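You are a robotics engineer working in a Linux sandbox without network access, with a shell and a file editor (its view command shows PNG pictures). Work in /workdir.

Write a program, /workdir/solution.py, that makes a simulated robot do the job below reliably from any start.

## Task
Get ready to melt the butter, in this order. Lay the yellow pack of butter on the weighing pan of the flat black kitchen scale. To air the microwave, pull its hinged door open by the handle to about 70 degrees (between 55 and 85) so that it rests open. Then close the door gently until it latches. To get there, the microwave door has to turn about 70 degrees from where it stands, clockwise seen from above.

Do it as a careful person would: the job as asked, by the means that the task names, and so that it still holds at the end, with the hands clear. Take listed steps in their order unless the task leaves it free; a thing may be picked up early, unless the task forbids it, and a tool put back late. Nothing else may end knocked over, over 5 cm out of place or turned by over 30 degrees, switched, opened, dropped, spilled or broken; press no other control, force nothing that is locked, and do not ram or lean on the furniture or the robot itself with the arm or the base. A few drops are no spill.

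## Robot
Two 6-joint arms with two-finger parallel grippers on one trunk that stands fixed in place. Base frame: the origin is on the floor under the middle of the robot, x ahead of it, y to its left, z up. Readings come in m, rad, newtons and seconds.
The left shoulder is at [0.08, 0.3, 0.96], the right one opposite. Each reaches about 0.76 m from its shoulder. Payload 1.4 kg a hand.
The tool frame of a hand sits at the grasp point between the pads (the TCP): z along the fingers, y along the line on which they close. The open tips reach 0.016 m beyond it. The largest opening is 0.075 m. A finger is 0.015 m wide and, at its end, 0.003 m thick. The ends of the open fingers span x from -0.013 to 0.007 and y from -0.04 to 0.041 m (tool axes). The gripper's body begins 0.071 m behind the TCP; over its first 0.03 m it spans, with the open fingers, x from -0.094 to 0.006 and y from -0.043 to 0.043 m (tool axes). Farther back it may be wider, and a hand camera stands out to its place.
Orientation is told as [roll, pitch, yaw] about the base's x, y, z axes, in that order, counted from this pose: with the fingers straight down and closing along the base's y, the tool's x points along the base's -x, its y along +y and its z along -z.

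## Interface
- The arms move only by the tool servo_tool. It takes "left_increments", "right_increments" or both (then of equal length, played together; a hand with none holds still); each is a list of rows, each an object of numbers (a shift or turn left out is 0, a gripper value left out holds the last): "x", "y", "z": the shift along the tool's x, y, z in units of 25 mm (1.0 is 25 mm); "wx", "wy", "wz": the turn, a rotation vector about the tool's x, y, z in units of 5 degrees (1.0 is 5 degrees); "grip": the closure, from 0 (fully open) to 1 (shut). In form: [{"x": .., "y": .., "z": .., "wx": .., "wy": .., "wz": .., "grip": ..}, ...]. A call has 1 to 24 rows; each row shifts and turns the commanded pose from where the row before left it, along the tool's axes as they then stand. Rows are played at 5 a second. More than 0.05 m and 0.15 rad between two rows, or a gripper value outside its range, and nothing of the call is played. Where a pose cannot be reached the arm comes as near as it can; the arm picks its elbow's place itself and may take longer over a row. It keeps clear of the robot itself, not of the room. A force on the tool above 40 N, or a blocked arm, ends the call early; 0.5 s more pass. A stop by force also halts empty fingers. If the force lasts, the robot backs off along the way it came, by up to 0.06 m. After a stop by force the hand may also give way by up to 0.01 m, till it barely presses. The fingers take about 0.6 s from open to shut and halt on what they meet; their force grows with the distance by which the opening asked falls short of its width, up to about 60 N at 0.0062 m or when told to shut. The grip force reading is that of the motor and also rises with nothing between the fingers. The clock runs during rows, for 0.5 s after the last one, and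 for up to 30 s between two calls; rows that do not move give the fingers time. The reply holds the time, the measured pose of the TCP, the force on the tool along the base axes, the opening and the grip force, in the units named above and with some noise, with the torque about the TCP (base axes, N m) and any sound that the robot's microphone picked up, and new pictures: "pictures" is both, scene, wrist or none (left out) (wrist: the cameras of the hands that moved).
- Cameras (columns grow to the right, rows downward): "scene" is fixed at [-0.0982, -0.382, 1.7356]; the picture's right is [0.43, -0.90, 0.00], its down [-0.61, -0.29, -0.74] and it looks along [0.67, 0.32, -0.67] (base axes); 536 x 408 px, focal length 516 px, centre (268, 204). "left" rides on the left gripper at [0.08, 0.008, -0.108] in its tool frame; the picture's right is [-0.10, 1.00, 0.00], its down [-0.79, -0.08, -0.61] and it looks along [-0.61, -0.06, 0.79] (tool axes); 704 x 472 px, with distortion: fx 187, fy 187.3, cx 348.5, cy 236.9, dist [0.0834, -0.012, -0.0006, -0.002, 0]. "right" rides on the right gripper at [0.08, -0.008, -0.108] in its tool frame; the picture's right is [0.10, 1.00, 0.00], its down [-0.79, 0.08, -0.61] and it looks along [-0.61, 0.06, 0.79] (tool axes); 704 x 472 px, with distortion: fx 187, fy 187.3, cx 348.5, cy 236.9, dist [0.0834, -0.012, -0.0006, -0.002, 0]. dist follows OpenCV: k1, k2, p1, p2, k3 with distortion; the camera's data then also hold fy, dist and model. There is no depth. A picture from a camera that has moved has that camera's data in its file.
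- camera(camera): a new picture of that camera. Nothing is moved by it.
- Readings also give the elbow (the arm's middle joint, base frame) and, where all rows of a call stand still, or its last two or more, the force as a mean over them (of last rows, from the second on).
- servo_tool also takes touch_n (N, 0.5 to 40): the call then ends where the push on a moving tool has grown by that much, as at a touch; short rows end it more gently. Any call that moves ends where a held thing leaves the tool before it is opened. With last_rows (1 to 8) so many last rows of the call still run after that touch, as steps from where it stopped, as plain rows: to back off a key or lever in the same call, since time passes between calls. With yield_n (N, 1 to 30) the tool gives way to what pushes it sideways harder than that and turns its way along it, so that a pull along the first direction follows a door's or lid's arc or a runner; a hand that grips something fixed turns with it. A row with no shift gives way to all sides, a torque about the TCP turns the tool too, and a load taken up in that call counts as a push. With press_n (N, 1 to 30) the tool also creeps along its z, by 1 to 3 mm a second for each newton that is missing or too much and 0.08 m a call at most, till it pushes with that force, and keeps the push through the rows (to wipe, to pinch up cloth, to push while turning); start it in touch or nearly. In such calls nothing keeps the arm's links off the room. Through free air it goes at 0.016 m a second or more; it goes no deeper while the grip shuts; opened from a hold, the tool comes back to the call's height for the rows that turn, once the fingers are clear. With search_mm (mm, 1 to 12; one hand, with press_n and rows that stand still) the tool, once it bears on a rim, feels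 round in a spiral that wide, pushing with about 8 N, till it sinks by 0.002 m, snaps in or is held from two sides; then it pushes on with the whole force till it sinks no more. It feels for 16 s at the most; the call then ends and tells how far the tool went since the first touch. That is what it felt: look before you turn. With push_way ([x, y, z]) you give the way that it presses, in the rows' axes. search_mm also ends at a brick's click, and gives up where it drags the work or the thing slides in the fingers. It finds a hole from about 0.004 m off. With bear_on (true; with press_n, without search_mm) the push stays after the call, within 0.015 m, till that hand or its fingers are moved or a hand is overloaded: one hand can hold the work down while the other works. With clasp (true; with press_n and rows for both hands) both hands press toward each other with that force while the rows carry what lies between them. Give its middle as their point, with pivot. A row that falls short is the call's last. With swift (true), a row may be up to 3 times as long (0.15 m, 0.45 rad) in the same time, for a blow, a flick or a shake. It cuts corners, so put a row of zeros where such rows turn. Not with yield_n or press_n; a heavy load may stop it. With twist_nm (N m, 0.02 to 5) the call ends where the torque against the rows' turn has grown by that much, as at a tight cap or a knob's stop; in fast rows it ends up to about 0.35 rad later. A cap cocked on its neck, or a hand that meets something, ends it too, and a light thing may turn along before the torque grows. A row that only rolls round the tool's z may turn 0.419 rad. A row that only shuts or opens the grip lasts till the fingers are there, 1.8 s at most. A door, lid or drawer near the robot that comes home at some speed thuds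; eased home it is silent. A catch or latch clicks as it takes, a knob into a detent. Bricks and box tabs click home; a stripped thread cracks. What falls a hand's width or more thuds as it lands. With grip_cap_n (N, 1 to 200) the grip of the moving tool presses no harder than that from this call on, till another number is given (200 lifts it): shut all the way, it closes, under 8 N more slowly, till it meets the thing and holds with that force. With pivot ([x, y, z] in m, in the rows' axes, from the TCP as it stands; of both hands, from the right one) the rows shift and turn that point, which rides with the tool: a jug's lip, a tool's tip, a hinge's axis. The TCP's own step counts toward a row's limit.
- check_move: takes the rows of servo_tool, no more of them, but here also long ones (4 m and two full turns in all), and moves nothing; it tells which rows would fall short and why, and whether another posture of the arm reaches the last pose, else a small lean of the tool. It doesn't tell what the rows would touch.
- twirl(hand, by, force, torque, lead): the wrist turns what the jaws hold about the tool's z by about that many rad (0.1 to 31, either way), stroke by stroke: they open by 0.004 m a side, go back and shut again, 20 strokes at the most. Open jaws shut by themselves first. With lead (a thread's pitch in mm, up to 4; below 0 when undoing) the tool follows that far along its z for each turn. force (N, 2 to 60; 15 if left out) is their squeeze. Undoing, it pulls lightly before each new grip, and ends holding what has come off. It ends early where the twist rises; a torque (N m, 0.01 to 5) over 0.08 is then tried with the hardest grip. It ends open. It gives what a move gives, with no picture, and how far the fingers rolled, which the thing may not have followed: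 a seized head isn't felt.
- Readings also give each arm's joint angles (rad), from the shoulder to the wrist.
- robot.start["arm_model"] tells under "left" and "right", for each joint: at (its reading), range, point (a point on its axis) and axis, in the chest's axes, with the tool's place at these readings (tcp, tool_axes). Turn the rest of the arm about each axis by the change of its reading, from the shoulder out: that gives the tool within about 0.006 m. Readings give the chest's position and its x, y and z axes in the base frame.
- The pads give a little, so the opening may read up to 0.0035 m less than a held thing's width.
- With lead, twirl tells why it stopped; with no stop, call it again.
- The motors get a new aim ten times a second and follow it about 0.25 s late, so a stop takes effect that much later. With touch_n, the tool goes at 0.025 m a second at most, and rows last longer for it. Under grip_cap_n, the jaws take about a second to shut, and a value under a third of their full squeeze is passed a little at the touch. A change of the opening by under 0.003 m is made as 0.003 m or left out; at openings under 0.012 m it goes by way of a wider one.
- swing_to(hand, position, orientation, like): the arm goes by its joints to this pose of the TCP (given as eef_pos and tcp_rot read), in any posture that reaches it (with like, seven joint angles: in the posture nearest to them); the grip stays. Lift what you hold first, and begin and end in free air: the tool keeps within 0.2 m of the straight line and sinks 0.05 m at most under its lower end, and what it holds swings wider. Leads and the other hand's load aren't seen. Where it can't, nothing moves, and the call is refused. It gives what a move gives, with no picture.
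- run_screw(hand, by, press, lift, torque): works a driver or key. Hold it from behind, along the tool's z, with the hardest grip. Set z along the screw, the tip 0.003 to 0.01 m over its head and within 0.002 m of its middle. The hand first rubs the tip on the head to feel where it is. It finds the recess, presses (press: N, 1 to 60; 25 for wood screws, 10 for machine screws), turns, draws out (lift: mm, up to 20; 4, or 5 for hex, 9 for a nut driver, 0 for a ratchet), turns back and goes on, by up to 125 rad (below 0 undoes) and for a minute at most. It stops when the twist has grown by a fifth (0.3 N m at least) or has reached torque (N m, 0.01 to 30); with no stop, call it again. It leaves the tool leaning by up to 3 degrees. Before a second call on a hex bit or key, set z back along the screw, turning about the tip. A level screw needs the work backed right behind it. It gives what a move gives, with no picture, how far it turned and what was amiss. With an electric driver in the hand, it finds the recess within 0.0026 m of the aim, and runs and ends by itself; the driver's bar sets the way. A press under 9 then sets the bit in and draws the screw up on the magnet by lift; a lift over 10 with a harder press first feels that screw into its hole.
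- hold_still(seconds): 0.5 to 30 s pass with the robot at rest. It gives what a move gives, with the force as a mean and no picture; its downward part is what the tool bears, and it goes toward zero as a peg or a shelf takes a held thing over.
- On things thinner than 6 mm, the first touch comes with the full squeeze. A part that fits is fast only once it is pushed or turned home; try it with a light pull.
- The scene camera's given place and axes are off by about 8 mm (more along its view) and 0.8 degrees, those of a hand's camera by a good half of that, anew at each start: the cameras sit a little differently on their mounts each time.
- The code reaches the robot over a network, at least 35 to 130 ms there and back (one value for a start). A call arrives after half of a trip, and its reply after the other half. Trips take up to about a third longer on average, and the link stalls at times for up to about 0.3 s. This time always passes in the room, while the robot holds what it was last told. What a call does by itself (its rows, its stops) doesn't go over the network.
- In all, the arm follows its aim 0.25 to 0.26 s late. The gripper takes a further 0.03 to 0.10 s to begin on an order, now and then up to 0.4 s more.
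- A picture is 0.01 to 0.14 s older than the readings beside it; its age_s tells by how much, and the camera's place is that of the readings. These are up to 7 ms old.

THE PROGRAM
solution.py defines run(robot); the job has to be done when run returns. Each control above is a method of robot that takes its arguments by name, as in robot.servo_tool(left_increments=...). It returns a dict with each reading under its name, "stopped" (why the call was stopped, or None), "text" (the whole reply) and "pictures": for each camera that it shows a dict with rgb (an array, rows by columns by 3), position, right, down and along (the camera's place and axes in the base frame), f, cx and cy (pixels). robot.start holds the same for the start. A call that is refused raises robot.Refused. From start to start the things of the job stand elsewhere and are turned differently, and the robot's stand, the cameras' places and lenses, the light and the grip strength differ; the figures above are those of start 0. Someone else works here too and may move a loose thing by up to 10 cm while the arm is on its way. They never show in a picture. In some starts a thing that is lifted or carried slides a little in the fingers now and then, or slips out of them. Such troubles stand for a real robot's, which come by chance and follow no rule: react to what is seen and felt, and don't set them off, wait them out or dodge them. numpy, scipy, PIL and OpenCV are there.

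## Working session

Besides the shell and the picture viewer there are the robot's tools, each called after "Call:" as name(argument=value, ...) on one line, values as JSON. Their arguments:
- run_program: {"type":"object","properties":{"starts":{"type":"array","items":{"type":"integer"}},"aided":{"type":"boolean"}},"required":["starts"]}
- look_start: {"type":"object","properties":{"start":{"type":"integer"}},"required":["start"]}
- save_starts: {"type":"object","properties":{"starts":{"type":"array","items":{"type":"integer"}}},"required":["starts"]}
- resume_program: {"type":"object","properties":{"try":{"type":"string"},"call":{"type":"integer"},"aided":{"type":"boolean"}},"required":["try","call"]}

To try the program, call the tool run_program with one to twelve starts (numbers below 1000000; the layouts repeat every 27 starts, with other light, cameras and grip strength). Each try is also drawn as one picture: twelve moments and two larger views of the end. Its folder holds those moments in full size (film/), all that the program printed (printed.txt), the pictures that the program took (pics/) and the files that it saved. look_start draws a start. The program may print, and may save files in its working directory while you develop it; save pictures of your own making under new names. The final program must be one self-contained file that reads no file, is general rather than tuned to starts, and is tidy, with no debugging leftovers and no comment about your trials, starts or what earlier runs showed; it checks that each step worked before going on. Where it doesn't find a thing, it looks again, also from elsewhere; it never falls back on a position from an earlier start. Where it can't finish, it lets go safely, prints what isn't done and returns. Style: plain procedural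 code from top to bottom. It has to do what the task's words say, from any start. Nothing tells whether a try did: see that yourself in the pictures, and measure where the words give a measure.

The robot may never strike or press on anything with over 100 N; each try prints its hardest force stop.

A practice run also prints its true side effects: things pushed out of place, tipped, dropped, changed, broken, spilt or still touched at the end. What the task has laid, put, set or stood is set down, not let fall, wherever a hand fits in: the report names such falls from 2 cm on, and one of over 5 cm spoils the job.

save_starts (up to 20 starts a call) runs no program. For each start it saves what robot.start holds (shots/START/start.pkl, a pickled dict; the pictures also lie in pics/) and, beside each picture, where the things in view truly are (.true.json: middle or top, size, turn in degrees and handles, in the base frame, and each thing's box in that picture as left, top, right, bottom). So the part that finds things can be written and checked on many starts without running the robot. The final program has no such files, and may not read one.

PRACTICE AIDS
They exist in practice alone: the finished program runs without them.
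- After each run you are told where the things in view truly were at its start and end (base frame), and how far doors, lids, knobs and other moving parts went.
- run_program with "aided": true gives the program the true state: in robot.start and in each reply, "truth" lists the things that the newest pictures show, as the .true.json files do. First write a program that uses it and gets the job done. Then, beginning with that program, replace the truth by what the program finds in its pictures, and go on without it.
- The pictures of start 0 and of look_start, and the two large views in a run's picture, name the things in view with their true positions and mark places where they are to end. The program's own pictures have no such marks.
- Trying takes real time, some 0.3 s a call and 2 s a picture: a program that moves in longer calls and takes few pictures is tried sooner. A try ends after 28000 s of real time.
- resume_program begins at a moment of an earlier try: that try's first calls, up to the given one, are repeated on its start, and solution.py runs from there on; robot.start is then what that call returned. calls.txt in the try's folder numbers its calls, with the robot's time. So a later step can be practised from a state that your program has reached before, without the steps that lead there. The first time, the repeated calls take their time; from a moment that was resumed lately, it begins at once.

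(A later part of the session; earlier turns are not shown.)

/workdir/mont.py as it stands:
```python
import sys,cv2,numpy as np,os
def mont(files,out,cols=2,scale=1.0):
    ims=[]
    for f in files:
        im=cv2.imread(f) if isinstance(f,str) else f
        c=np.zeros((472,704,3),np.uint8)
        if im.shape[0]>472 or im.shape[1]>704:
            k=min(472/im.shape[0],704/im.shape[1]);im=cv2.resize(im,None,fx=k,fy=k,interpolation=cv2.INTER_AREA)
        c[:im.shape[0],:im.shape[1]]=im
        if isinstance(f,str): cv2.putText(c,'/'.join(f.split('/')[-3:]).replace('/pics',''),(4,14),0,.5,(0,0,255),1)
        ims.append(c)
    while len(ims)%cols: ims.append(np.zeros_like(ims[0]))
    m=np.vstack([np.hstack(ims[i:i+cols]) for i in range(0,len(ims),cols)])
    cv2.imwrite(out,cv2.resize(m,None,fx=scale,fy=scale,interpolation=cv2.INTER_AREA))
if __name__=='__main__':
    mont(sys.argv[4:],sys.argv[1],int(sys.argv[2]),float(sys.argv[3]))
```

Call:
run_program(starts=[1,11,8])

```text
start 1: the program ran to its end; ended at 11 s after 5 calls; force stops 0; side effects: none; picture: runs/005_start1/film.png
truly, at the start (base frame, m): butter pack middle [0.495, -0.352, 0.93], turned -58.0 degrees; kitchen scale pan top [0.465, -0.519, 0.928], turned -135.0 degrees; microwave door middle [0.786, -0.184, 1.061], turned to 0.0 degrees (shut 0.0, open 100.0); kitchen scale tare button middle [0.353, -0.484, 0.929], slid to -0.0 (shut 0.0, open 0.002); kitchen scale middle [0.453, -0.506, 0.919], turned -135.0 degrees; oven mode dial middle [0.71, 0.053, 0.816], turned to 0.0 degrees (shut 0.0, open 270.0); oven temperature dial middle [0.47, -0.187, 0.816], turned to -0.0 degrees (shut 0.0, open 260.0); oven door middle [0.611, -0.088, 0.53], turned to -0.0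 degrees (shut 0.0, open 88.0); microwave start button middle [0.586, -0.361, 0.959], slid to -0.0 (shut 0.0, open 0.002); microwave time dial middle [0.595, -0.339, 1.067], turned to -0.0 degrees (shut 0.0, open 330.0)
truly, at the end (base frame, m): butter pack middle [0.495, -0.352, 0.93], turned -58.0 degrees; kitchen scale pan top [0.465, -0.519, 0.928], turned -135.0 degrees; microwave door middle [0.786, -0.184, 1.061], turned to 0.0 degrees (shut 0.0, open 100.0); microwave time dial middle [0.595, -0.339, 1.067], turned to -0.0 degrees (shut 0.0, open 330.0); kitchen scale tare button middle [0.353, -0.484, 0.929], slid to -0.0 (shut 0.0, open 0.002); microwave start button middle [0.586, -0.361, 0.959], slid to -0.0 (shut 0.0, open 0.002); kitchen scale middle [0.453, -0.506, 0.919], turned -135.0 degrees; microwave stop button middle [0.617, -0.33, 0.959], slid to -0.0 (shut 0.0, open 0.002); oven mode dial middle [0.71, 0.053, 0.816], turned to 0.0 degrees (shut 0.0, open 270.0); oven temperature dial middle [0.47, -0.187, 0.816], turned to -0.0 degrees (shut 0.0, open 260.0); oven door middle [0.611, -0.088, 0.53], turned to -0.0 degrees (shut 0.0, open 88.0)
truly, parts that move: microwave door turns from 0 (shut) to 100 (open) degrees: 0 at the start, 0 to 0 on the way, 0 at the end; kitchen scale tare button slides from 0 (shut) to 2 (open) mm: -0 at the start, -0 to -0 on the way, -0 at the end; oven mode dial turns from 0 (shut) to 270 (open) degrees: 0 at the start, 0 to 0 on the way, 0 at the end; oven temperature dial turns from 0 (shut) to 260 (open) degrees: -0 at the start, -0 to -0 on the way, -0 at the end; oven door turns from 0 (shut) to 88 (open) degrees: -0 at the start, -0 to -0 on the way, -0 at the end; microwave start button slides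 from 0 (shut) to 2 (open) mm: -0 at the start, -0 to -0 on the way, -0 at the end; microwave time dial turns from 0 (shut) to 330 (open) degrees: -0 at the start, -0 to -0 on the way, -0 at the end; microwave stop button slides from 0 (shut) to 2 (open) mm: -0 at the start, -0 to -0 on the way, -0 at the end

start 11: the program ran to its end; ended at 12 s after 5 calls; force stops 0; side effects: none; picture: runs/005_start11/film.png
truly, at the start (base frame, m): butter pack middle [0.544, -0.25, 0.93], turned -143.0 degrees; kitchen scale pan top [0.634, -0.421, 0.928], turned -135.0 degrees; microwave door middle [0.963, -0.078, 1.061], turned to 0.0 degrees (shut 0.0, open 100.0); kitchen scale middle [0.621, -0.409, 0.919], turned -135.0 degrees; oven temperature dial middle [0.647, -0.081, 0.816], turned to -0.0 degrees (shut 0.0, open 260.0)
truly, at the end (base frame, m): butter pack middle [0.544, -0.25, 0.93], turned -143.0 degrees; kitchen scale pan top [0.634, -0.421, 0.928], turned -135.0 degrees; microwave door middle [0.963, -0.078, 1.061], turned to 0.0 degrees (shut 0.0, open 100.0); kitchen scale tare button middle [0.521, -0.387, 0.929], slid to -0.0 (shut 0.0, open 0.002); kitchen scale middle [0.621, -0.409, 0.919], turned -135.0 degrees; microwave time dial middle [0.772, -0.233, 1.067], turned to -0.0 degrees (shut 0.0, open 330.0); microwave start button middle [0.763, -0.255, 0.959], slid to -0.0 (shut 0.0, open 0.002); microwave stop button middle [0.794, -0.224, 0.959], slid to -0.0 (shut 0.0, open 0.002)
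truly, parts that move: microwave door turns from 0 (shut) to 100 (open) degrees: 0 at the start, 0 to 0 on the way, 0 at the end; oven temperature dial turns from 0 (shut) to 260 (open) degrees: -0 at the start, -0 to -0 on the way, -0 at the end; microwave time dial turns from 0 (shut) to 330 (open) degrees: -0 at the start, -0 to -0 on the way, -0 at the end; microwave start button slides from 0 (shut) to 2 (open) mm: -0 at the start, -0 to -0 on the way, -0 at the end; microwave stop button slides from 0 (shut) to 2 (open) mm: -0 at the start, -0 to -0 on the way, -0 at the end; kitchen scale tare button slides from 0 (shut) to 2 (open) mm: -0 at the start, -0 to -0 on the way, -0 at the end

start 8: the program ran to its end; ended at 13 s after 5 calls; force stops 0; side effects: none; picture: runs/005_start8/film.png
truly, at the start (base frame, m): butter pack middle [0.629, -0.158, 0.93], turned 36.0 degrees; kitchen scale pan top [0.554, -0.501, 0.928], turned -135.0 degrees; microwave door middle [0.822, -0.219, 1.061], turned to 0.0 degrees (shut 0.0, open 100.0); kitchen scale tare button middle [0.441, -0.467, 0.929], slid to -0.0 (shut 0.0, open 0.002); oven temperature dial middle [0.505, -0.222, 0.816], turned to -0.0 degrees (shut 0.0, open 260.0); kitchen scale middle [0.541, -0.489, 0.919], turned -135.0 degrees; microwave start button middle [0.622, -0.396, 0.959], slid to -0.0 (shut 0.0, open 0.002); microwave time dial middle [0.631, -0.374, 1.067], turned to -0.0 degrees (shut 0.0, open 330.0); salt shaker middle [0.291, 0.425, 1.254], turned -45.0 degrees; pepper mill middle [0.351, 0.379, 1.3], turned -45.0 degrees
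truly, at the end (base frame, m): butter pack middle [0.629, -0.158, 0.93], turned 36.0 degrees; kitchen scale pan top [0.554, -0.501, 0.928], turned -135.0 degrees; microwave door middle [0.822, -0.219, 1.061], turned to 0.0 degrees (shut 0.0, open 100.0); kitchen scale tare button middle [0.441, -0.467, 0.929], slid to -0.0 (shut 0.0, open 0.002); microwave time dial middle [0.631, -0.374, 1.067], turned to -0.0 degrees (shut 0.0, open 330.0); microwave start button middle [0.622, -0.396, 0.959], slid to -0.0 (shut 0.0, open 0.002); kitchen scale middle [0.541, -0.489, 0.919], turned -135.0 degrees; microwave stop button middle [0.653, -0.365, 0.959], slid to -0.0 (shut 0.0, open 0.002); oven temperature dial middle [0.505, -0.222, 0.816], turned to -0.0 degrees (shut 0.0, open 260.0); salt shaker middle [0.291, 0.425, 1.254], turned -45.0 degrees; pepper mill middle [0.351, 0.379, 1.3], turned -45.0 degrees
truly, parts that move: microwave door turns from 0 (shut) to 100 (open) degrees: 0 at the start, 0 to 0 on the way, 0 at the end; kitchen scale tare button slides from 0 (shut) to 2 (open) mm: -0 at the start, -0 to -0 on the way, -0 at the end; oven temperature dial turns from 0 (shut) to 260 (open) degrees: -0 at the start, -0 to -0 on the way, -0 at the end; microwave start button slides from 0 (shut) to 2 (open) mm: -0 at the start, -0 to -0 on the way, -0 at the end; microwave time dial turns from 0 (shut) to 330 (open) degrees: -0 at the start, -0 to -0 on the way, -0 at the end; microwave stop button slides from 0 (shut) to 2 (open) mm: -0 at the start, -0 to -0 on the way, -0 at the end
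```

```bash
cd /workdir && cat runs/005_*/dbg.txt; python3 mont.py tmp/a.png 3 0.75 $(ls runs/005_*/pics/*right.png | grep -v 000_ | sort -t/ -k4)
```

```text
cat: 'runs/005_*/dbg.txt': No such file or directory
```

View /workdir/tmp/a.png

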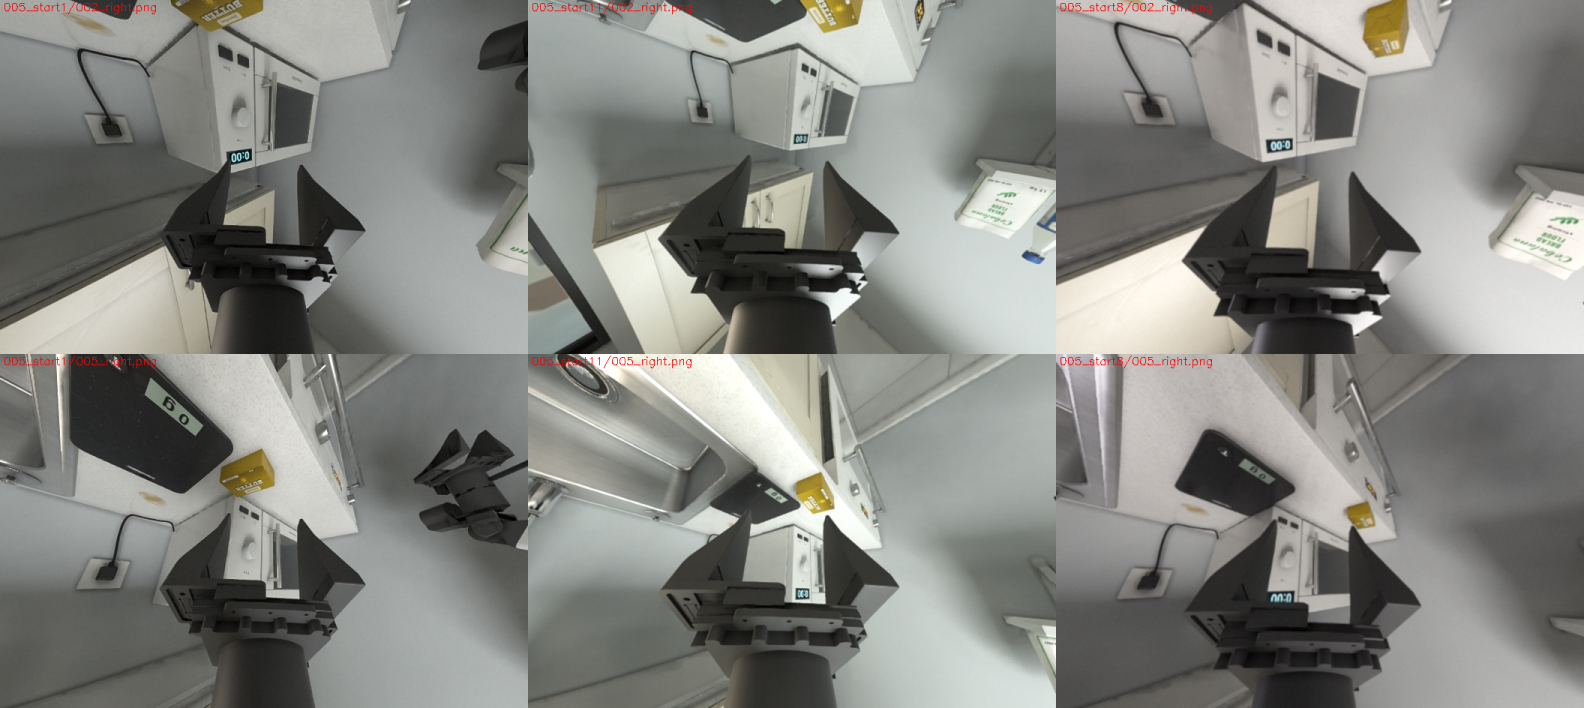

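```bash
cd /workdir; ls; ls runs runs/005_start1; wc -l src/*; cat src/a_shapes.py
```

```text
ba.py
kin.py
mont.py
pics
plan.py
rect.py
replay.py
runs
shots
solution.py
src
start0
t1.py
t2.py
t3.py
t4.py
t5.py
t6.py
t7.py
tab.py
tab2.py
tmp
vis.py
runs:
003_start0
004_start1
004_start11
005_start1
005_start11
005_start8

runs/005_start1:
calls.txt
film
film.png
pics
printed.txt
solution.py
  181 src/a_shapes.py
  347 src/b_see.py
  135 src/c_move.py
   35 src/dev.py
    8 src/x_survey.py
  706 total
"""Lay the butter on the scale, air the microwave, and shut its door again.

Poses are 4x4 matrices in the base frame, in metres and degrees. The things are found by
fitting their outlines to the pictures. The same fit tells how far each hand truly lies from
its readings, so all moves are planned for the true hand.
"""
import itertools
from types import SimpleNamespace

import cv2
import numpy as np
from numpy.linalg import inv, norm
from scipy.ndimage import map_coordinates
from scipy.spatial.transform import Rotation


# ---------------------------------------------------------------- poses

def frame(origin=(0, 0, 0), axes=np.eye(3)):
    origin, axes = np.asarray(origin, float), np.asarray(axes, float)
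    pose = np.zeros(np.broadcast_shapes(origin.shape[:-1], axes.shape[:-2]) + (4, 4))
    pose[..., :3, :3], pose[..., :3, 3], pose[..., 3, 3] = axes, origin, 1
    return pose


def shift(x=0, y=0, z=0):
    return frame(np.stack(np.broadcast_arrays(x, y, z), -1))


def twist(step):
    """The pose for a shift and a rotation vector (degrees), six numbers in all."""
    step = np.asarray(step, float)
    axes = Rotation.from_rotvec(step[..., 3:].reshape(-1, 3), degrees=True).as_matrix()
    return frame(step[..., :3], axes.reshape(step.shape[:-1] + (3, 3)))


def untwist(pose):
    spin = Rotation.from_matrix(pose[..., :3, :3].reshape(-1, 3, 3)).as_rotvec(degrees=True)
    return np.concatenate([pose[..., :3, 3], spin.reshape(pose.shape[:-2] + (3,))], -1)


def turn(axis, angle):
    return twist(np.multiply.outer(angle, np.eye(6)[3 + "xyz".index(axis)]))


def heading(pose):
    return np.degrees(np.arctan2(pose[..., 1, 0], pose[..., 0, 0]))


def place(pose, points):
    return np.asarray(points) @ np.swapaxes(pose[..., :3, :3], -1, -2) + pose[..., None, :3, 3]


def between(start, goal, count):
    """Evenly spaced poses after start, up to and with goal."""
    shares = np.arange(1, count + 1)[:, None] / count
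    return start[..., None, :, :] @ twist(untwist(inv(start) @ goal)[..., None, :] * shares)


def apart(one, other):
    """The distance and the angle between two poses."""
    step = untwist(inv(one) @ other)
    return norm(step[..., :3], axis=-1), norm(step[..., 3:], axis=-1)


def aim(yaw, tilt):
    """A tool whose fingers are raised by tilt from straight down, toward the heading yaw."""
    return turn("z", yaw) @ turn("y", 180 - np.asarray(tilt))


def grid(*choices):
    return np.array(list(itertools.product(*choices)), float).T


# ---------------------------------------------------------------- shapes

def edge(start, end, inward, count, faces=((0, -1, 0), (0, 0, 0))):
    """Samples of an edge: a point, one along the edge, one on its dark side, and the normals
    of the two faces that meet there. The edge shows where just one of them is seen."""
    start, end, inward = (np.array(v, float) for v in (start, end, inward))
    points = np.linspace(start, end, count + 2)[1:-1]
    ahead = points + 0.001 * (end - start) / norm(end - start)
    inside = points + 0.001 * inward / norm(inward)
    return np.stack(np.broadcast_arrays(points, ahead, inside, *np.array(faces, float)), 1)


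def dark_panel(left, right, low, high, y, across, up):
    return np.concatenate([edge((left, y, low), (right, y, low), (0, 0, 1), across),
                           edge((left, y, high), (right, y, high), (0, 0, -1), across),
                           edge((left, y, low), (left, y, high), (1, 0, 0), up),
                           edge((right, y, low), (right, y, high), (-1, 0, 0), up)])


def box_edges(low, high, axes, spacing, corner):
    """The edges of a box that run along the given axes, short of its rounded corners."""
    middle, half, edges = np.add(low, high) / 2, np.subtract(high, low) / 2, []
    for axis, (a, b) in itertools.product(axes, itertools.product((-1, 1), repeat=2)):
        along, one, other = np.roll(np.eye(3), -axis, 0) * [[1], [a], [b]]
        centre, reach = middle + (one + other) * half, along * (half - corner)
        edges.append(edge(centre - reach, centre + reach, -one - other,
                          round(2 * half[axis] / spacing), (one, other)))
    return np.concatenate(edges)


def finger_edges(hand, width):
    """The outline of the fingers as their own camera sees it."""
    lines = [((-.0065, -.0375, .0108), (-.0164, -.0375, -.0004), -1, 4),
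             ((-.0164, -.0375, -.0004), (-.0332, -.0375, -.0293), -1, 9),
             ((-.0087, .0375, .0121), (-.018, .0375, .002), 1, 4),
             ((-.018, .0375, .002), (-.0436, .0375, -.0362), 1, 9)]
    for side in (-1, 1):
        lines += [((.004, side * .0433, .0054), (.004, side * .0452, -.0052), -side, 4),
                  ((.004, side * .047, -.012), (.004, side * .0593, -.041), -side, 10)]
    edges = np.concatenate([edge(a, b, (0, dark, 0), count, ((1, 0, 0), (0, 0, 0)))
                            for a, b, dark, count in lines])
    edges[:, :3, 1] -= np.sign(edges[:, :3, 1]) * (OPEN - width) / 2
    return edges * (1, 1 if hand == "right" else -1, 1)


COUNTER = 0.91
OPEN = 0.075

# The microwave's frame: origin on the floor under the hinge, x to the right along its front,
# y into it. The door's frame is the same, turned about the hinge.
DISPLAY = np.array([0.431, 0, 1.1585])
BAR = np.array([0.347, -0.038, 1.061])
BAR_WIDTH = 0.012
CASE = ((-.005, .03, .9), (.486, .4, 1.2))
PANEL = ((.375, 0, .9), (.486, .1, 1.2))
DIAL = ((.41, -.024, 1.045), (.453, 0, 1.089))
KEYS = ((.393, -.005, .95), (.47, 0, .968))
SLAB = ((-.005, 0, .92), (.372, .03, 1.2))
HANDLE = ((.341, -.044, .97), (.353, -.032, 1.153))
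POSTS = [((.342, -.04, z - .005), (.352, 0, z + .005)) for z in (.991, 1.131)]
WORKTOP = ((-.1, -.198, 0), (2, .5, COUNTER))
OVEN_FRONT = ((-.1, -.26, 0), (2, 0, .85))
WALL = ((-1, -2, 0), (-.073, 1, 2))
SHELF = ((-.1, -2, 1.18), (.19, -.48, 1.5))
CUPBOARD = ((-.1, .08, 1.36), (1, .5, 2))

# The scale and the butter have their origin in the middle of their underside.
SCALE = ((-.085, -.11, 0), (.085, .11, .018))
TARE = ((.044, -.096, .018), (.064, -.076, .021))
PAN = np.array([0, 0.018, 0.018])
PAN_HALF = np.array([0.073, 0.07])
BUTTER = ((-.05, -.031, 0), (.05, .031, .04))

PANEL_EDGES = np.concatenate([dark_panel(.389, .473, 1.142, 1.175, 0, 8, 4),
                              dark_panel(.394, .425, .951, .967, -.003, 5, 3),
                              dark_panel(.438, .469, .951, .967, -.003, 5, 3),
                              edge((.3773, 0, .93), (.3773, 0, 1.19), (-1, 0, 0), 16)])
DOOR_EDGES = dark_panel(.0437, .318, .971, 1.155, 0, 20, 14)
LCD_FACE = ((0, 0, 1), (0, 0, 0))
SCALE_EDGES = np.concatenate(
    [box_edges((-.0845, -.109, .01), (.0845, .109, .017), (0, 1), .014, .012)]
    + [edge((-.03, y, .018), (.03, y, .018), (0, out, 0), 6, LCD_FACE)
       for y, out in ((-.0972, -1), (-.073, 1))]
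    + [edge((x, -.0972, .018), (x, -.073, .018), (x, 0, 0), 3, LCD_FACE) for x in (-.03, .03)])
BUTTER_EDGES = box_edges((-.0495, -.0305, .0005), (.0495, .0305, .0395), (0, 1, 2), .006, .002)

# The arm: shoulder, link lengths, and the offset of the TCP from the roll axis.
SHOULDER = {"right": np.array([0.06, -0.3, 0.96]), "left": np.array([0.06, 0.3, 0.96])}
UPPER_ARM, FOREARM, WRIST, HAND, OFFSET = 0.264, 0.2522, 0.074, 0.1665, 0.044
LINK_RADII = np.array([.045, .06, .055, .05, .045, .04, .045, .04, .035])


def hand_balls(width):
    """Balls (x, y, z, radius) that fill the camera, the gripper's body and the fingers."""
    balls = [(.087, 0, -.117, .022), (.05, 0, -.12, .012), (.015, 0, -.122, .012),
             (-.044, 0, -.12, .034)]
    balls += [(x, y, -.086, .016) for x in (-.006, -.044, -.082) for y in (-.031, 0, .031)]
    for z, back, radius in ((.013, -.004, .003), (0, -.016, .0035), (-.012, -.024, .005),
                            (-.026, -.033, .008), (-.042, -.05, .011), (-.062, -.094, .0125)):
        for x in np.linspace(back + radius, .007 - radius, int((.007 - back) / radius / 2.5) + 1):
            balls += [(x, side * (width / 2 + radius), z, radius) for side in (-1, 1)]
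    return np.array(balls)


BUTTER_BALLS = grid(np.linspace(-.042, .042, 6), (-.023, 0, .023), (.008, .032), (.008,)).T
```

```bash
cd /workdir; cat src/b_see.py
```

```text
# ---------------------------------------------------------------- what is known

# Each of these has a pose and six rows in one joint covariance. For the hands and cameras the
# pose is the step from where they are read to where they truly are; the microwave's pose is
# kept at its display, and the door's is its turn about the hinge.
UNKNOWNS = ("right", "left", "scene", "right camera", "left camera",
            "microwave", "door", "scale", "butter")


def rows_of(name):
    return slice(6 * UNKNOWNS.index(name), 6 * UNKNOWNS.index(name) + 6)


def assume(job, name, pose, spread):
    """Start anew on one unknown, from a pose and the spread of its six numbers."""
    job.pose[name], rows = pose, rows_of(name)
    job.cov[rows], job.cov[:, rows] = 0, 0
    job.cov[rows, rows] = np.diag(np.square(spread))


def doubt(job, name, spread):
    job.cov[rows_of(name), rows_of(name)] += np.diag(np.square(spread))


def new_job(robot):
    size = 6 * len(UNKNOWNS)
    job = SimpleNamespace(robot=robot, reading=robot.start, pose={}, cov=np.zeros((size, size)),
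                          found=set(), held=None, heard="", rng=np.random.default_rng(0))
    for name in UNKNOWNS:
        assume(job, name, frame(), [0] * 6)
    for hand in ("right", "left"):
        doubt(job, hand, [.005] * 3 + [2.5] * 3)
        doubt(job, hand + " camera", [.003] * 3 + [.3] * 3)
    doubt(job, "scene", [.008] * 3 + [.7] * 3)
    return job


def read_tool(job, hand):
    spin = Rotation.from_euler("xyz", job.reading[hand + "_tcp_rot"]).as_matrix()
    return frame(job.reading[hand + "_eef_pos"], spin) @ aim(0, 0)


def tool(job, hand):
    return read_tool(job, hand) @ job.pose[hand]


def pose_of(job, name, poses=None):
    """Where a thing or a hand is, by the present estimate or by the given one."""
    poses = poses or job.pose
    if name in ("right", "left"):
        return read_tool(job, name) @ poses[name]
    if name == "microwave":
        return poses[name] @ shift(-DISPLAY[0])
    if name == "door":
        return pose_of(job, "microwave", poses) @ poses[name]
    return poses[name]


def door_angle(job):
    return -heading(job.pose["door"])


def solids(job, without=()):
    """The boxes (pose, low corner, high corner) that the things fill."""
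    parts = {"microwave": [CASE, PANEL, DIAL, KEYS], "door": [SLAB] + POSTS, "handle": [HANDLE],
             "room": [WORKTOP, OVEN_FRONT, WALL, SHELF, CUPBOARD],
             "scale": [SCALE, TARE], "butter": [BUTTER]}
    owner = {"handle": "door", "room": "microwave"}
    return [(pose_of(job, owner.get(part, part)), *box) for part, boxes in parts.items()
            if owner.get(part, part) in job.found and part not in without for box in boxes]


# ---------------------------------------------------------------- pictures

def photograph(job, camera):
    """Take a picture and prepare it: darkness, yellowness, and the pixels that are of use."""
    if camera == "scene":
        reply = job.robot.camera(camera=camera)
    else:
        reply = job.reading = job.robot.servo_tool(**{camera + "_increments": [{}]}, pictures="wrist")
    view = SimpleNamespace(name=camera, **reply["pictures"][camera])
    view.given = frame(view.position, Rotation.from_matrix(
        np.column_stack([view.right, view.down, view.along])).as_matrix())
    view.rgb = view.rgb.astype(np.float32)
    view.rgb *= 130 / np.median(view.rgb, (0, 1))
    grey = view.rgb.mean(2)
    view.dark = -grey / (cv2.GaussianBlur(grey, (0, 0), 12) + 15)
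    view.yellow = (view.rgb[..., :2].mean(2) - view.rgb[..., 2]) / 100
    view.clear = np.zeros(grey.shape, np.uint8)
    view.clear[3:-3, 3:-3] = 1
    if camera != "scene":
        view.mount = inv(read_tool(job, camera)) @ view.given
        mask_own_hand(job, view)
    return view


def camera_pose(job, view, poses=None):
    poses = poses or job.pose
    if view.name == "scene":
        return view.given @ poses["scene"]
    return pose_of(job, view.name, poses) @ view.mount @ poses[view.name + " camera"]


def project(view, points):
    """Pixels of points that are given in the camera's axes."""
    depth = np.maximum(points[..., 2], 0.001)
    x, y = points[..., 0] / depth, points[..., 1] / depth
    k1, k2, p1, p2, k3 = map(float, getattr(view, "dist", [0] * 5))
    r2 = np.minimum(x * x + y * y, 5)
    gain = 1 + r2 * (k1 + r2 * (k2 + r2 * k3))
    u = view.f * (x * gain + 2 * p1 * x * y + p2 * (r2 + 2 * x * x)) + view.cx
    v = getattr(view, "fy", view.f) * (y * gain + p1 * (r2 + 2 * y * y) + 2 * p2 * x * y) + view.cy
    return np.stack([u, v], -1) - 0.5


def pick(image, pixels):
    pixels = pixels.astype(np.float32)
    return cv2.remap(image, pixels[..., 0], pixels[..., 1], cv2.INTER_LINEAR)


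def mask_own_hand(job, view):
    half = job.reading[view.name + "_width"] / 2
    hulls = [grid((-.094, .008), (-.05, .05), (-.1, -.066)).T,
             grid((-.074, -.014), (-.034, .034), (-.18, -.1)).T]
    for side in (-1, 1):
        hulls.append(np.array([(x, side * (half + y), z) for x, y, z in (
            (.007, 0, .016), (.007, .005, .016), (-.006, 0, .016), (-.04, 0, -.036),
            (-.094, 0, -.071), (.006, .026, -.048), (.006, .026, -.071), (.006, 0, -.071))]))
    to_camera = inv(view.mount @ job.pose[view.name + " camera"])
    for hull in hulls:
        outline = cv2.convexHull(project(view, place(to_camera, hull)).round().astype(np.int32))
        cv2.fillConvexPoly(view.clear, outline, 0)
        cv2.polylines(view.clear, [outline], True, 0, 9)


def in_sight(job, view, points, boxes):
    """Which points (base frame) show in the picture and lie behind none of the boxes."""
    camera = camera_pose(job, view)
    local = place(inv(camera), points)
    seen = (local[:, 2] > 0.4 * norm(local, axis=1)) & (pick(view.clear, project(view, local)[None])[0] > 0)
    for pose, low, high in boxes:
        eye = place(inv(pose), camera[None, :3, 3])
        ray = place(inv(pose), points) - eye + 1e-9
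        hits = np.stack([(low - eye) / ray, (high - eye) / ray])
        enter, leave = hits.min(0).max(1), hits.max(0).min(1)
        seen &= (enter > leave) | (leave < 0) | (enter > 1 - 0.006 / norm(ray, axis=1))
    return seen


# ---------------------------------------------------------------- fitting outlines

def outline_in(job, view, parts, steps):
    """For each step of the unknowns: the pixels of the edge samples, their normals toward the
    dark side, and whether they belong to the outline."""
    names = {view.name, view.name + " camera", "microwave", *parts} & set(UNKNOWNS)
    poses = {name: job.pose[name] @ twist(steps[:, rows_of(name)]) for name in names}
    to_camera = inv(camera_pose(job, view, poses))
    pixels, shown = [], []
    for name, edges in parts.items():
        pose = to_camera @ pose_of(job, name, poses)
        local = place(pose, edges[:, :3].reshape(-1, 3)).reshape(len(steps), -1, 3, 3)
        eye = inv(pose)[:, None, :3, 3] - edges[:, 0]
        facing = np.einsum("knj,nfj->knf", eye, edges[:, 3:]) > 0
        pixels.append(project(view, local))
        shown.append((facing[..., 0] != facing[..., 1]) & (local[..., 0, 2] > 0.02))
    pixels = np.concatenate(pixels, 1)
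    normals = (pixels[:, :, 1] - pixels[:, :, 0])[..., ::-1] * (1, -1)
    normals *= np.sign(((pixels[:, :, 2] - pixels[:, :, 0]) * normals).sum(-1))[..., None]
    normals /= norm(normals, axis=-1, keepdims=True) + 1e-12
    return pixels[:, :, 0], normals, np.concatenate(shown, 1)


def rough_fits(job, view, parts, image, clear, basis, count):
    """The few draws from the present doubt whose outlines lie best on the picture's edges."""
    sparse = {name: edges[::2] for name, edges in parts.items()}
    draws = 1.3 * job.rng.normal(size=(count, basis.shape[1]))
    for blur, spread in ((5, .3), (3.5, .15), (2.5, .08), (1.5, 0)):
        soft = cv2.GaussianBlur(image, (0, 0), blur)
        slope = np.stack(np.gradient(soft)[::-1], -1) * blur
        slope *= (clear / (norm(slope, axis=-1) + 0.1))[..., None]
        scores = []
        for some in np.array_split(draws, len(draws) // 500 + 1):
            pixels, normals, shown = outline_in(job, view, sparse, some @ basis.T)
            match = ((pick(slope, pixels) * normals).sum(-1) * shown).sum(1)
            scores.append(match / (shown.sum(1) + 1) - 0.002 * (some ** 2).sum(1))
        best = draws[np.argsort(-np.concatenate(scores))[:count // 50]]
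        brood = np.repeat(best, 20, 0)
        draws = np.concatenate([best, brood + spread * job.rng.normal(size=brood.shape)])
    return best[:3]


def nearest_edges(image, pixels, normals, span):
    """How far along its normal each sample is from the picture's edge, and the edge's contrast."""
    steps = np.arange(-span - 1, span + 1.25, 0.5)
    sideways = normals[:, None, None, ::-1] * (1, -1) * np.array([-1, 0, 1])[:, None]
    spots = pixels[:, None, None] + steps[:, None, None] * normals[:, None, None] + sideways
    profile = map_coordinates(image, [spots[..., 1], spots[..., 0]], order=1, mode="nearest").mean(2)
    rise, steps = profile[:, 4:] - profile[:, :-4], steps[2:-2]
    peaks = (rise[:, 1:-1] >= rise[:, :-2]) & (rise[:, 1:-1] >= rise[:, 2:])
    top = 1 + np.argmax(rise[:, 1:-1] * peaks * np.exp(-0.5 * (steps[1:-1] / span) ** 2), 1)
    before, at, after = (rise[np.arange(len(rise)), top + k] for k in (-1, 0, 1))
    fine = 0.25 * (before - after) / np.minimum(before - 2 * at + after, -1e-6)
    return steps[top] + np.clip(fine, -0.25, 0.25), at * peaks[np.arange(len(rise)), top - 1]


def fine_fit(job, view, parts, image, basis, draw, usable):
    """Draw an outline onto the edges near it. Gives the fit, its weight and the samples met."""
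    size = basis.shape[1]
    for span in (8, 5, 4, 3, 2, 2):
        nudged = np.vstack([draw, draw + 0.001 * np.eye(size)])
        pixels, normals, shown = outline_in(job, view, parts, nudged @ basis.T)
        slopes = ((pixels[1:] - pixels[0]) * normals[0]).sum(-1).T / 0.001
        offsets, contrast = nearest_edges(image, pixels[0], normals[0], span)
        used, change = shown[0] & usable, np.zeros(size)
        for _ in range(5):
            weights = (used & (contrast > 0.08)) / (1 + (4 * (offsets - slopes @ change) / span) ** 2) / 2
            weight = slopes.T @ (slopes * weights[:, None]) + np.eye(size)
            change = np.linalg.solve(weight, slopes.T @ (weights * offsets) - draw)
        draw = draw + change
    return draw, weight, used, used & (contrast > 0.08) & (abs(offsets - slopes @ change) < 1.2)


def fit(job, view, parts, count=1000):
    """Fit the outlines of the parts to the picture. If they match, learn from it."""
    image = view.yellow if "butter" in parts else view.dark
    own_fingers = view.name in parts
    boxes = solids(job, {"room", *parts} - {"microwave", "door"})
    values, vectors = np.linalg.eigh(job.cov)
    basis = (vectors * np.sqrt(abs(values)))[:, values > 1e-10]
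    clear = np.ones_like(view.clear) if own_fingers else view.clear
    best = None
    for draw in [np.zeros(basis.shape[1]), *rough_fits(job, view, parts, image, clear, basis, count)]:
        trial = SimpleNamespace(**vars(job))
        trial.pose = {name: job.pose[name] @ twist(basis[rows_of(name)] @ draw) for name in UNKNOWNS}
        points = np.concatenate([place(pose_of(trial, name), edges[:, 0]) for name, edges in parts.items()])
        usable = own_fingers | in_sight(trial, view, points, solids(trial, {"room", *parts} - {"microwave", "door"}))
        draw, weight, used, met = fine_fit(job, view, parts, image, basis, draw, usable)
        merit = met.sum() - 0.3 * used.sum() - 0.5 * draw @ draw
        if best is None or merit > best[0]:
            best = merit, draw, weight, used.sum(), met.sum()
    _, draw, weight, used, met = best
    job.last_fit = used, met, draw @ draw
    if met < 16 or met < (0.85 if own_fingers else 0.62) * used or draw @ draw > 40:
        return False
    job.pose = {name: job.pose[name] @ twist(basis[rows_of(name)] @ draw) for name in UNKNOWNS}
    job.cov = basis @ inv(weight) @ basis.T
    return True


# ---------------------------------------------------------------- finding the things

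FRONT = {"microwave": PANEL_EDGES, "door": DOOR_EDGES}
OUTLINES = {"scale": SCALE_EDGES, "butter": BUTTER_EDGES}


def ray_to_display(job, view):
    """The camera's place and its line of sight to the microwave's cyan digits, or None."""
    red, green, blue = np.moveaxis(view.rgb, 2, 0)
    cyan = np.clip(np.minimum(green, blue) - red - abs(green - blue) - 12, 0, None) * view.clear
    cyan = cv2.GaussianBlur(cyan * (cv2.erode(red, np.ones((7, 7))) < 60), (0, 0), 6)
    if cyan.max() < 0.5:
        return None
    row, column = np.unravel_index(cyan.argmax(), cyan.shape)
    lens = np.array([[view.f, 0, view.cx], [0, view.f, view.cy], [0, 0, 1]])
    flat = cv2.undistortPoints(np.array([[[column, row]]], float), lens, getattr(view, "dist", None))
    camera = camera_pose(job, view)
    ray = camera[:3, :3] @ np.append(flat, 1)
    return camera[:3, 3], ray / norm(ray)


def spot_microwave(job, view):
    """Search the microwave's front along the line of sight to its display."""
    sight = ray_to_display(job, view)
    if sight is None:
        return False
    eye, ray = sight
    bearing = np.degrees(np.arctan2(ray[1], ray[0]))
    for distance, slant in itertools.product((0.4, 0.55, 0.28), (-45, -10, 25)):
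        x, y = eye[:2] + distance * ray[:2] / norm(ray[:2])
        along = np.array([-np.sin(np.radians(-slant)), np.cos(np.radians(slant))])
        assume(job, "microwave", shift(x, y) @ turn("z", bearing + slant - 90), [.012, .012, .002, 0, 0, 12])
        corner = rows_of("microwave").start
        job.cov[corner:corner + 2, corner:corner + 2] += 0.06 ** 2 * np.outer(along, along)
        job.found |= {"microwave", "door"}
        if fit(job, view, FRONT, 6000):
            return True
    job.found.clear()
    return False


def likely_places(job, view, name):
    """The places on the counter that look most like the yellow butter or the black scale."""
    x, y = np.meshgrid(np.arange(0, 0.95, 0.006), np.arange(-0.22, 0.3, 0.006))
    points = place(pose_of(job, "microwave"), np.column_stack([x.ravel(), y.ravel(), np.full(x.size, COUNTER + 0.02)]))
    seen = in_sight(job, view, points, solids(job, ("room", "scale", "butter"))).reshape(x.shape)
    colours = pick(view.rgb, project(view, place(inv(camera_pose(job, view)), points)).reshape(*x.shape, 2))
    grey = colours.mean(2)
    if name == "butter":
        alike, radius = colours[..., :2].min(2) > 1.7 * colours[..., 2] + 12, 4
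    else:
        alike, radius = grey < 0.45 * np.percentile(grey[seen], 75) if seen.any() else seen, 9
    score = cv2.GaussianBlur((alike & seen).astype(np.float32), (0, 0), radius, borderType=cv2.BORDER_CONSTANT)
    places = []
    while score.max() > 0.2 and len(places) < 3:
        row, column = np.unravel_index(score.argmax(), score.shape)
        places.append(points[score.argmax(), :2])
        cv2.circle(score, (int(column), int(row)), 2 * radius, 0, -1)
    return places


def rests_on_scale(job, point):
    x, y, _ = place(inv(job.pose["scale"]), [point])[0]
    return "scale" in job.found and abs(x) < SCALE[1][0] and abs(y) < SCALE[1][1]


def spot(job, view, name):
    """Find the scale or the butter: near where it last was, or else anywhere on the counter."""
    parts = {name: OUTLINES[name]}
    last = job.pose[name]
    if name in job.found:
        doubt(job, name, [.004, .004, .001, 0, 0, 3])
        if fit(job, view, parts):
            return True
    for x, y in likely_places(job, view, name):
        z = COUNTER + (PAN[2] if name == "butter" and rests_on_scale(job, (x, y, COUNTER)) else 0)
        yaw = heading(pose_of(job, "microwave"))
        for spread in ([.015, .015, .002, 0, 0, 45], [.015, .015, .008, 6, 6, 45]):
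            assume(job, name, shift(x, y, z) @ turn("z", yaw), spread)
            if fit(job, view, parts, 4000):
                job.found.add(name)
                return True
    assume(job, name, last, [.01, .01, .002, 0, 0, 5])
    return False


def look(job, camera, *names):
    """Take a picture, and tell whether it shows all the named things."""
    view = photograph(job, camera)
    if camera != "scene":
        fit(job, view, {camera: finger_edges(camera, job.reading[camera + "_width"])}, 500)
    seen = {"microwave": fit(job, view, FRONT, 2000) if job.found else spot_microwave(job, view)}
    for name in names:
        if name != "microwave":
            seen[name] = bool(job.found) and spot(job, view, name)
    return all(seen[name] for name in names)
```

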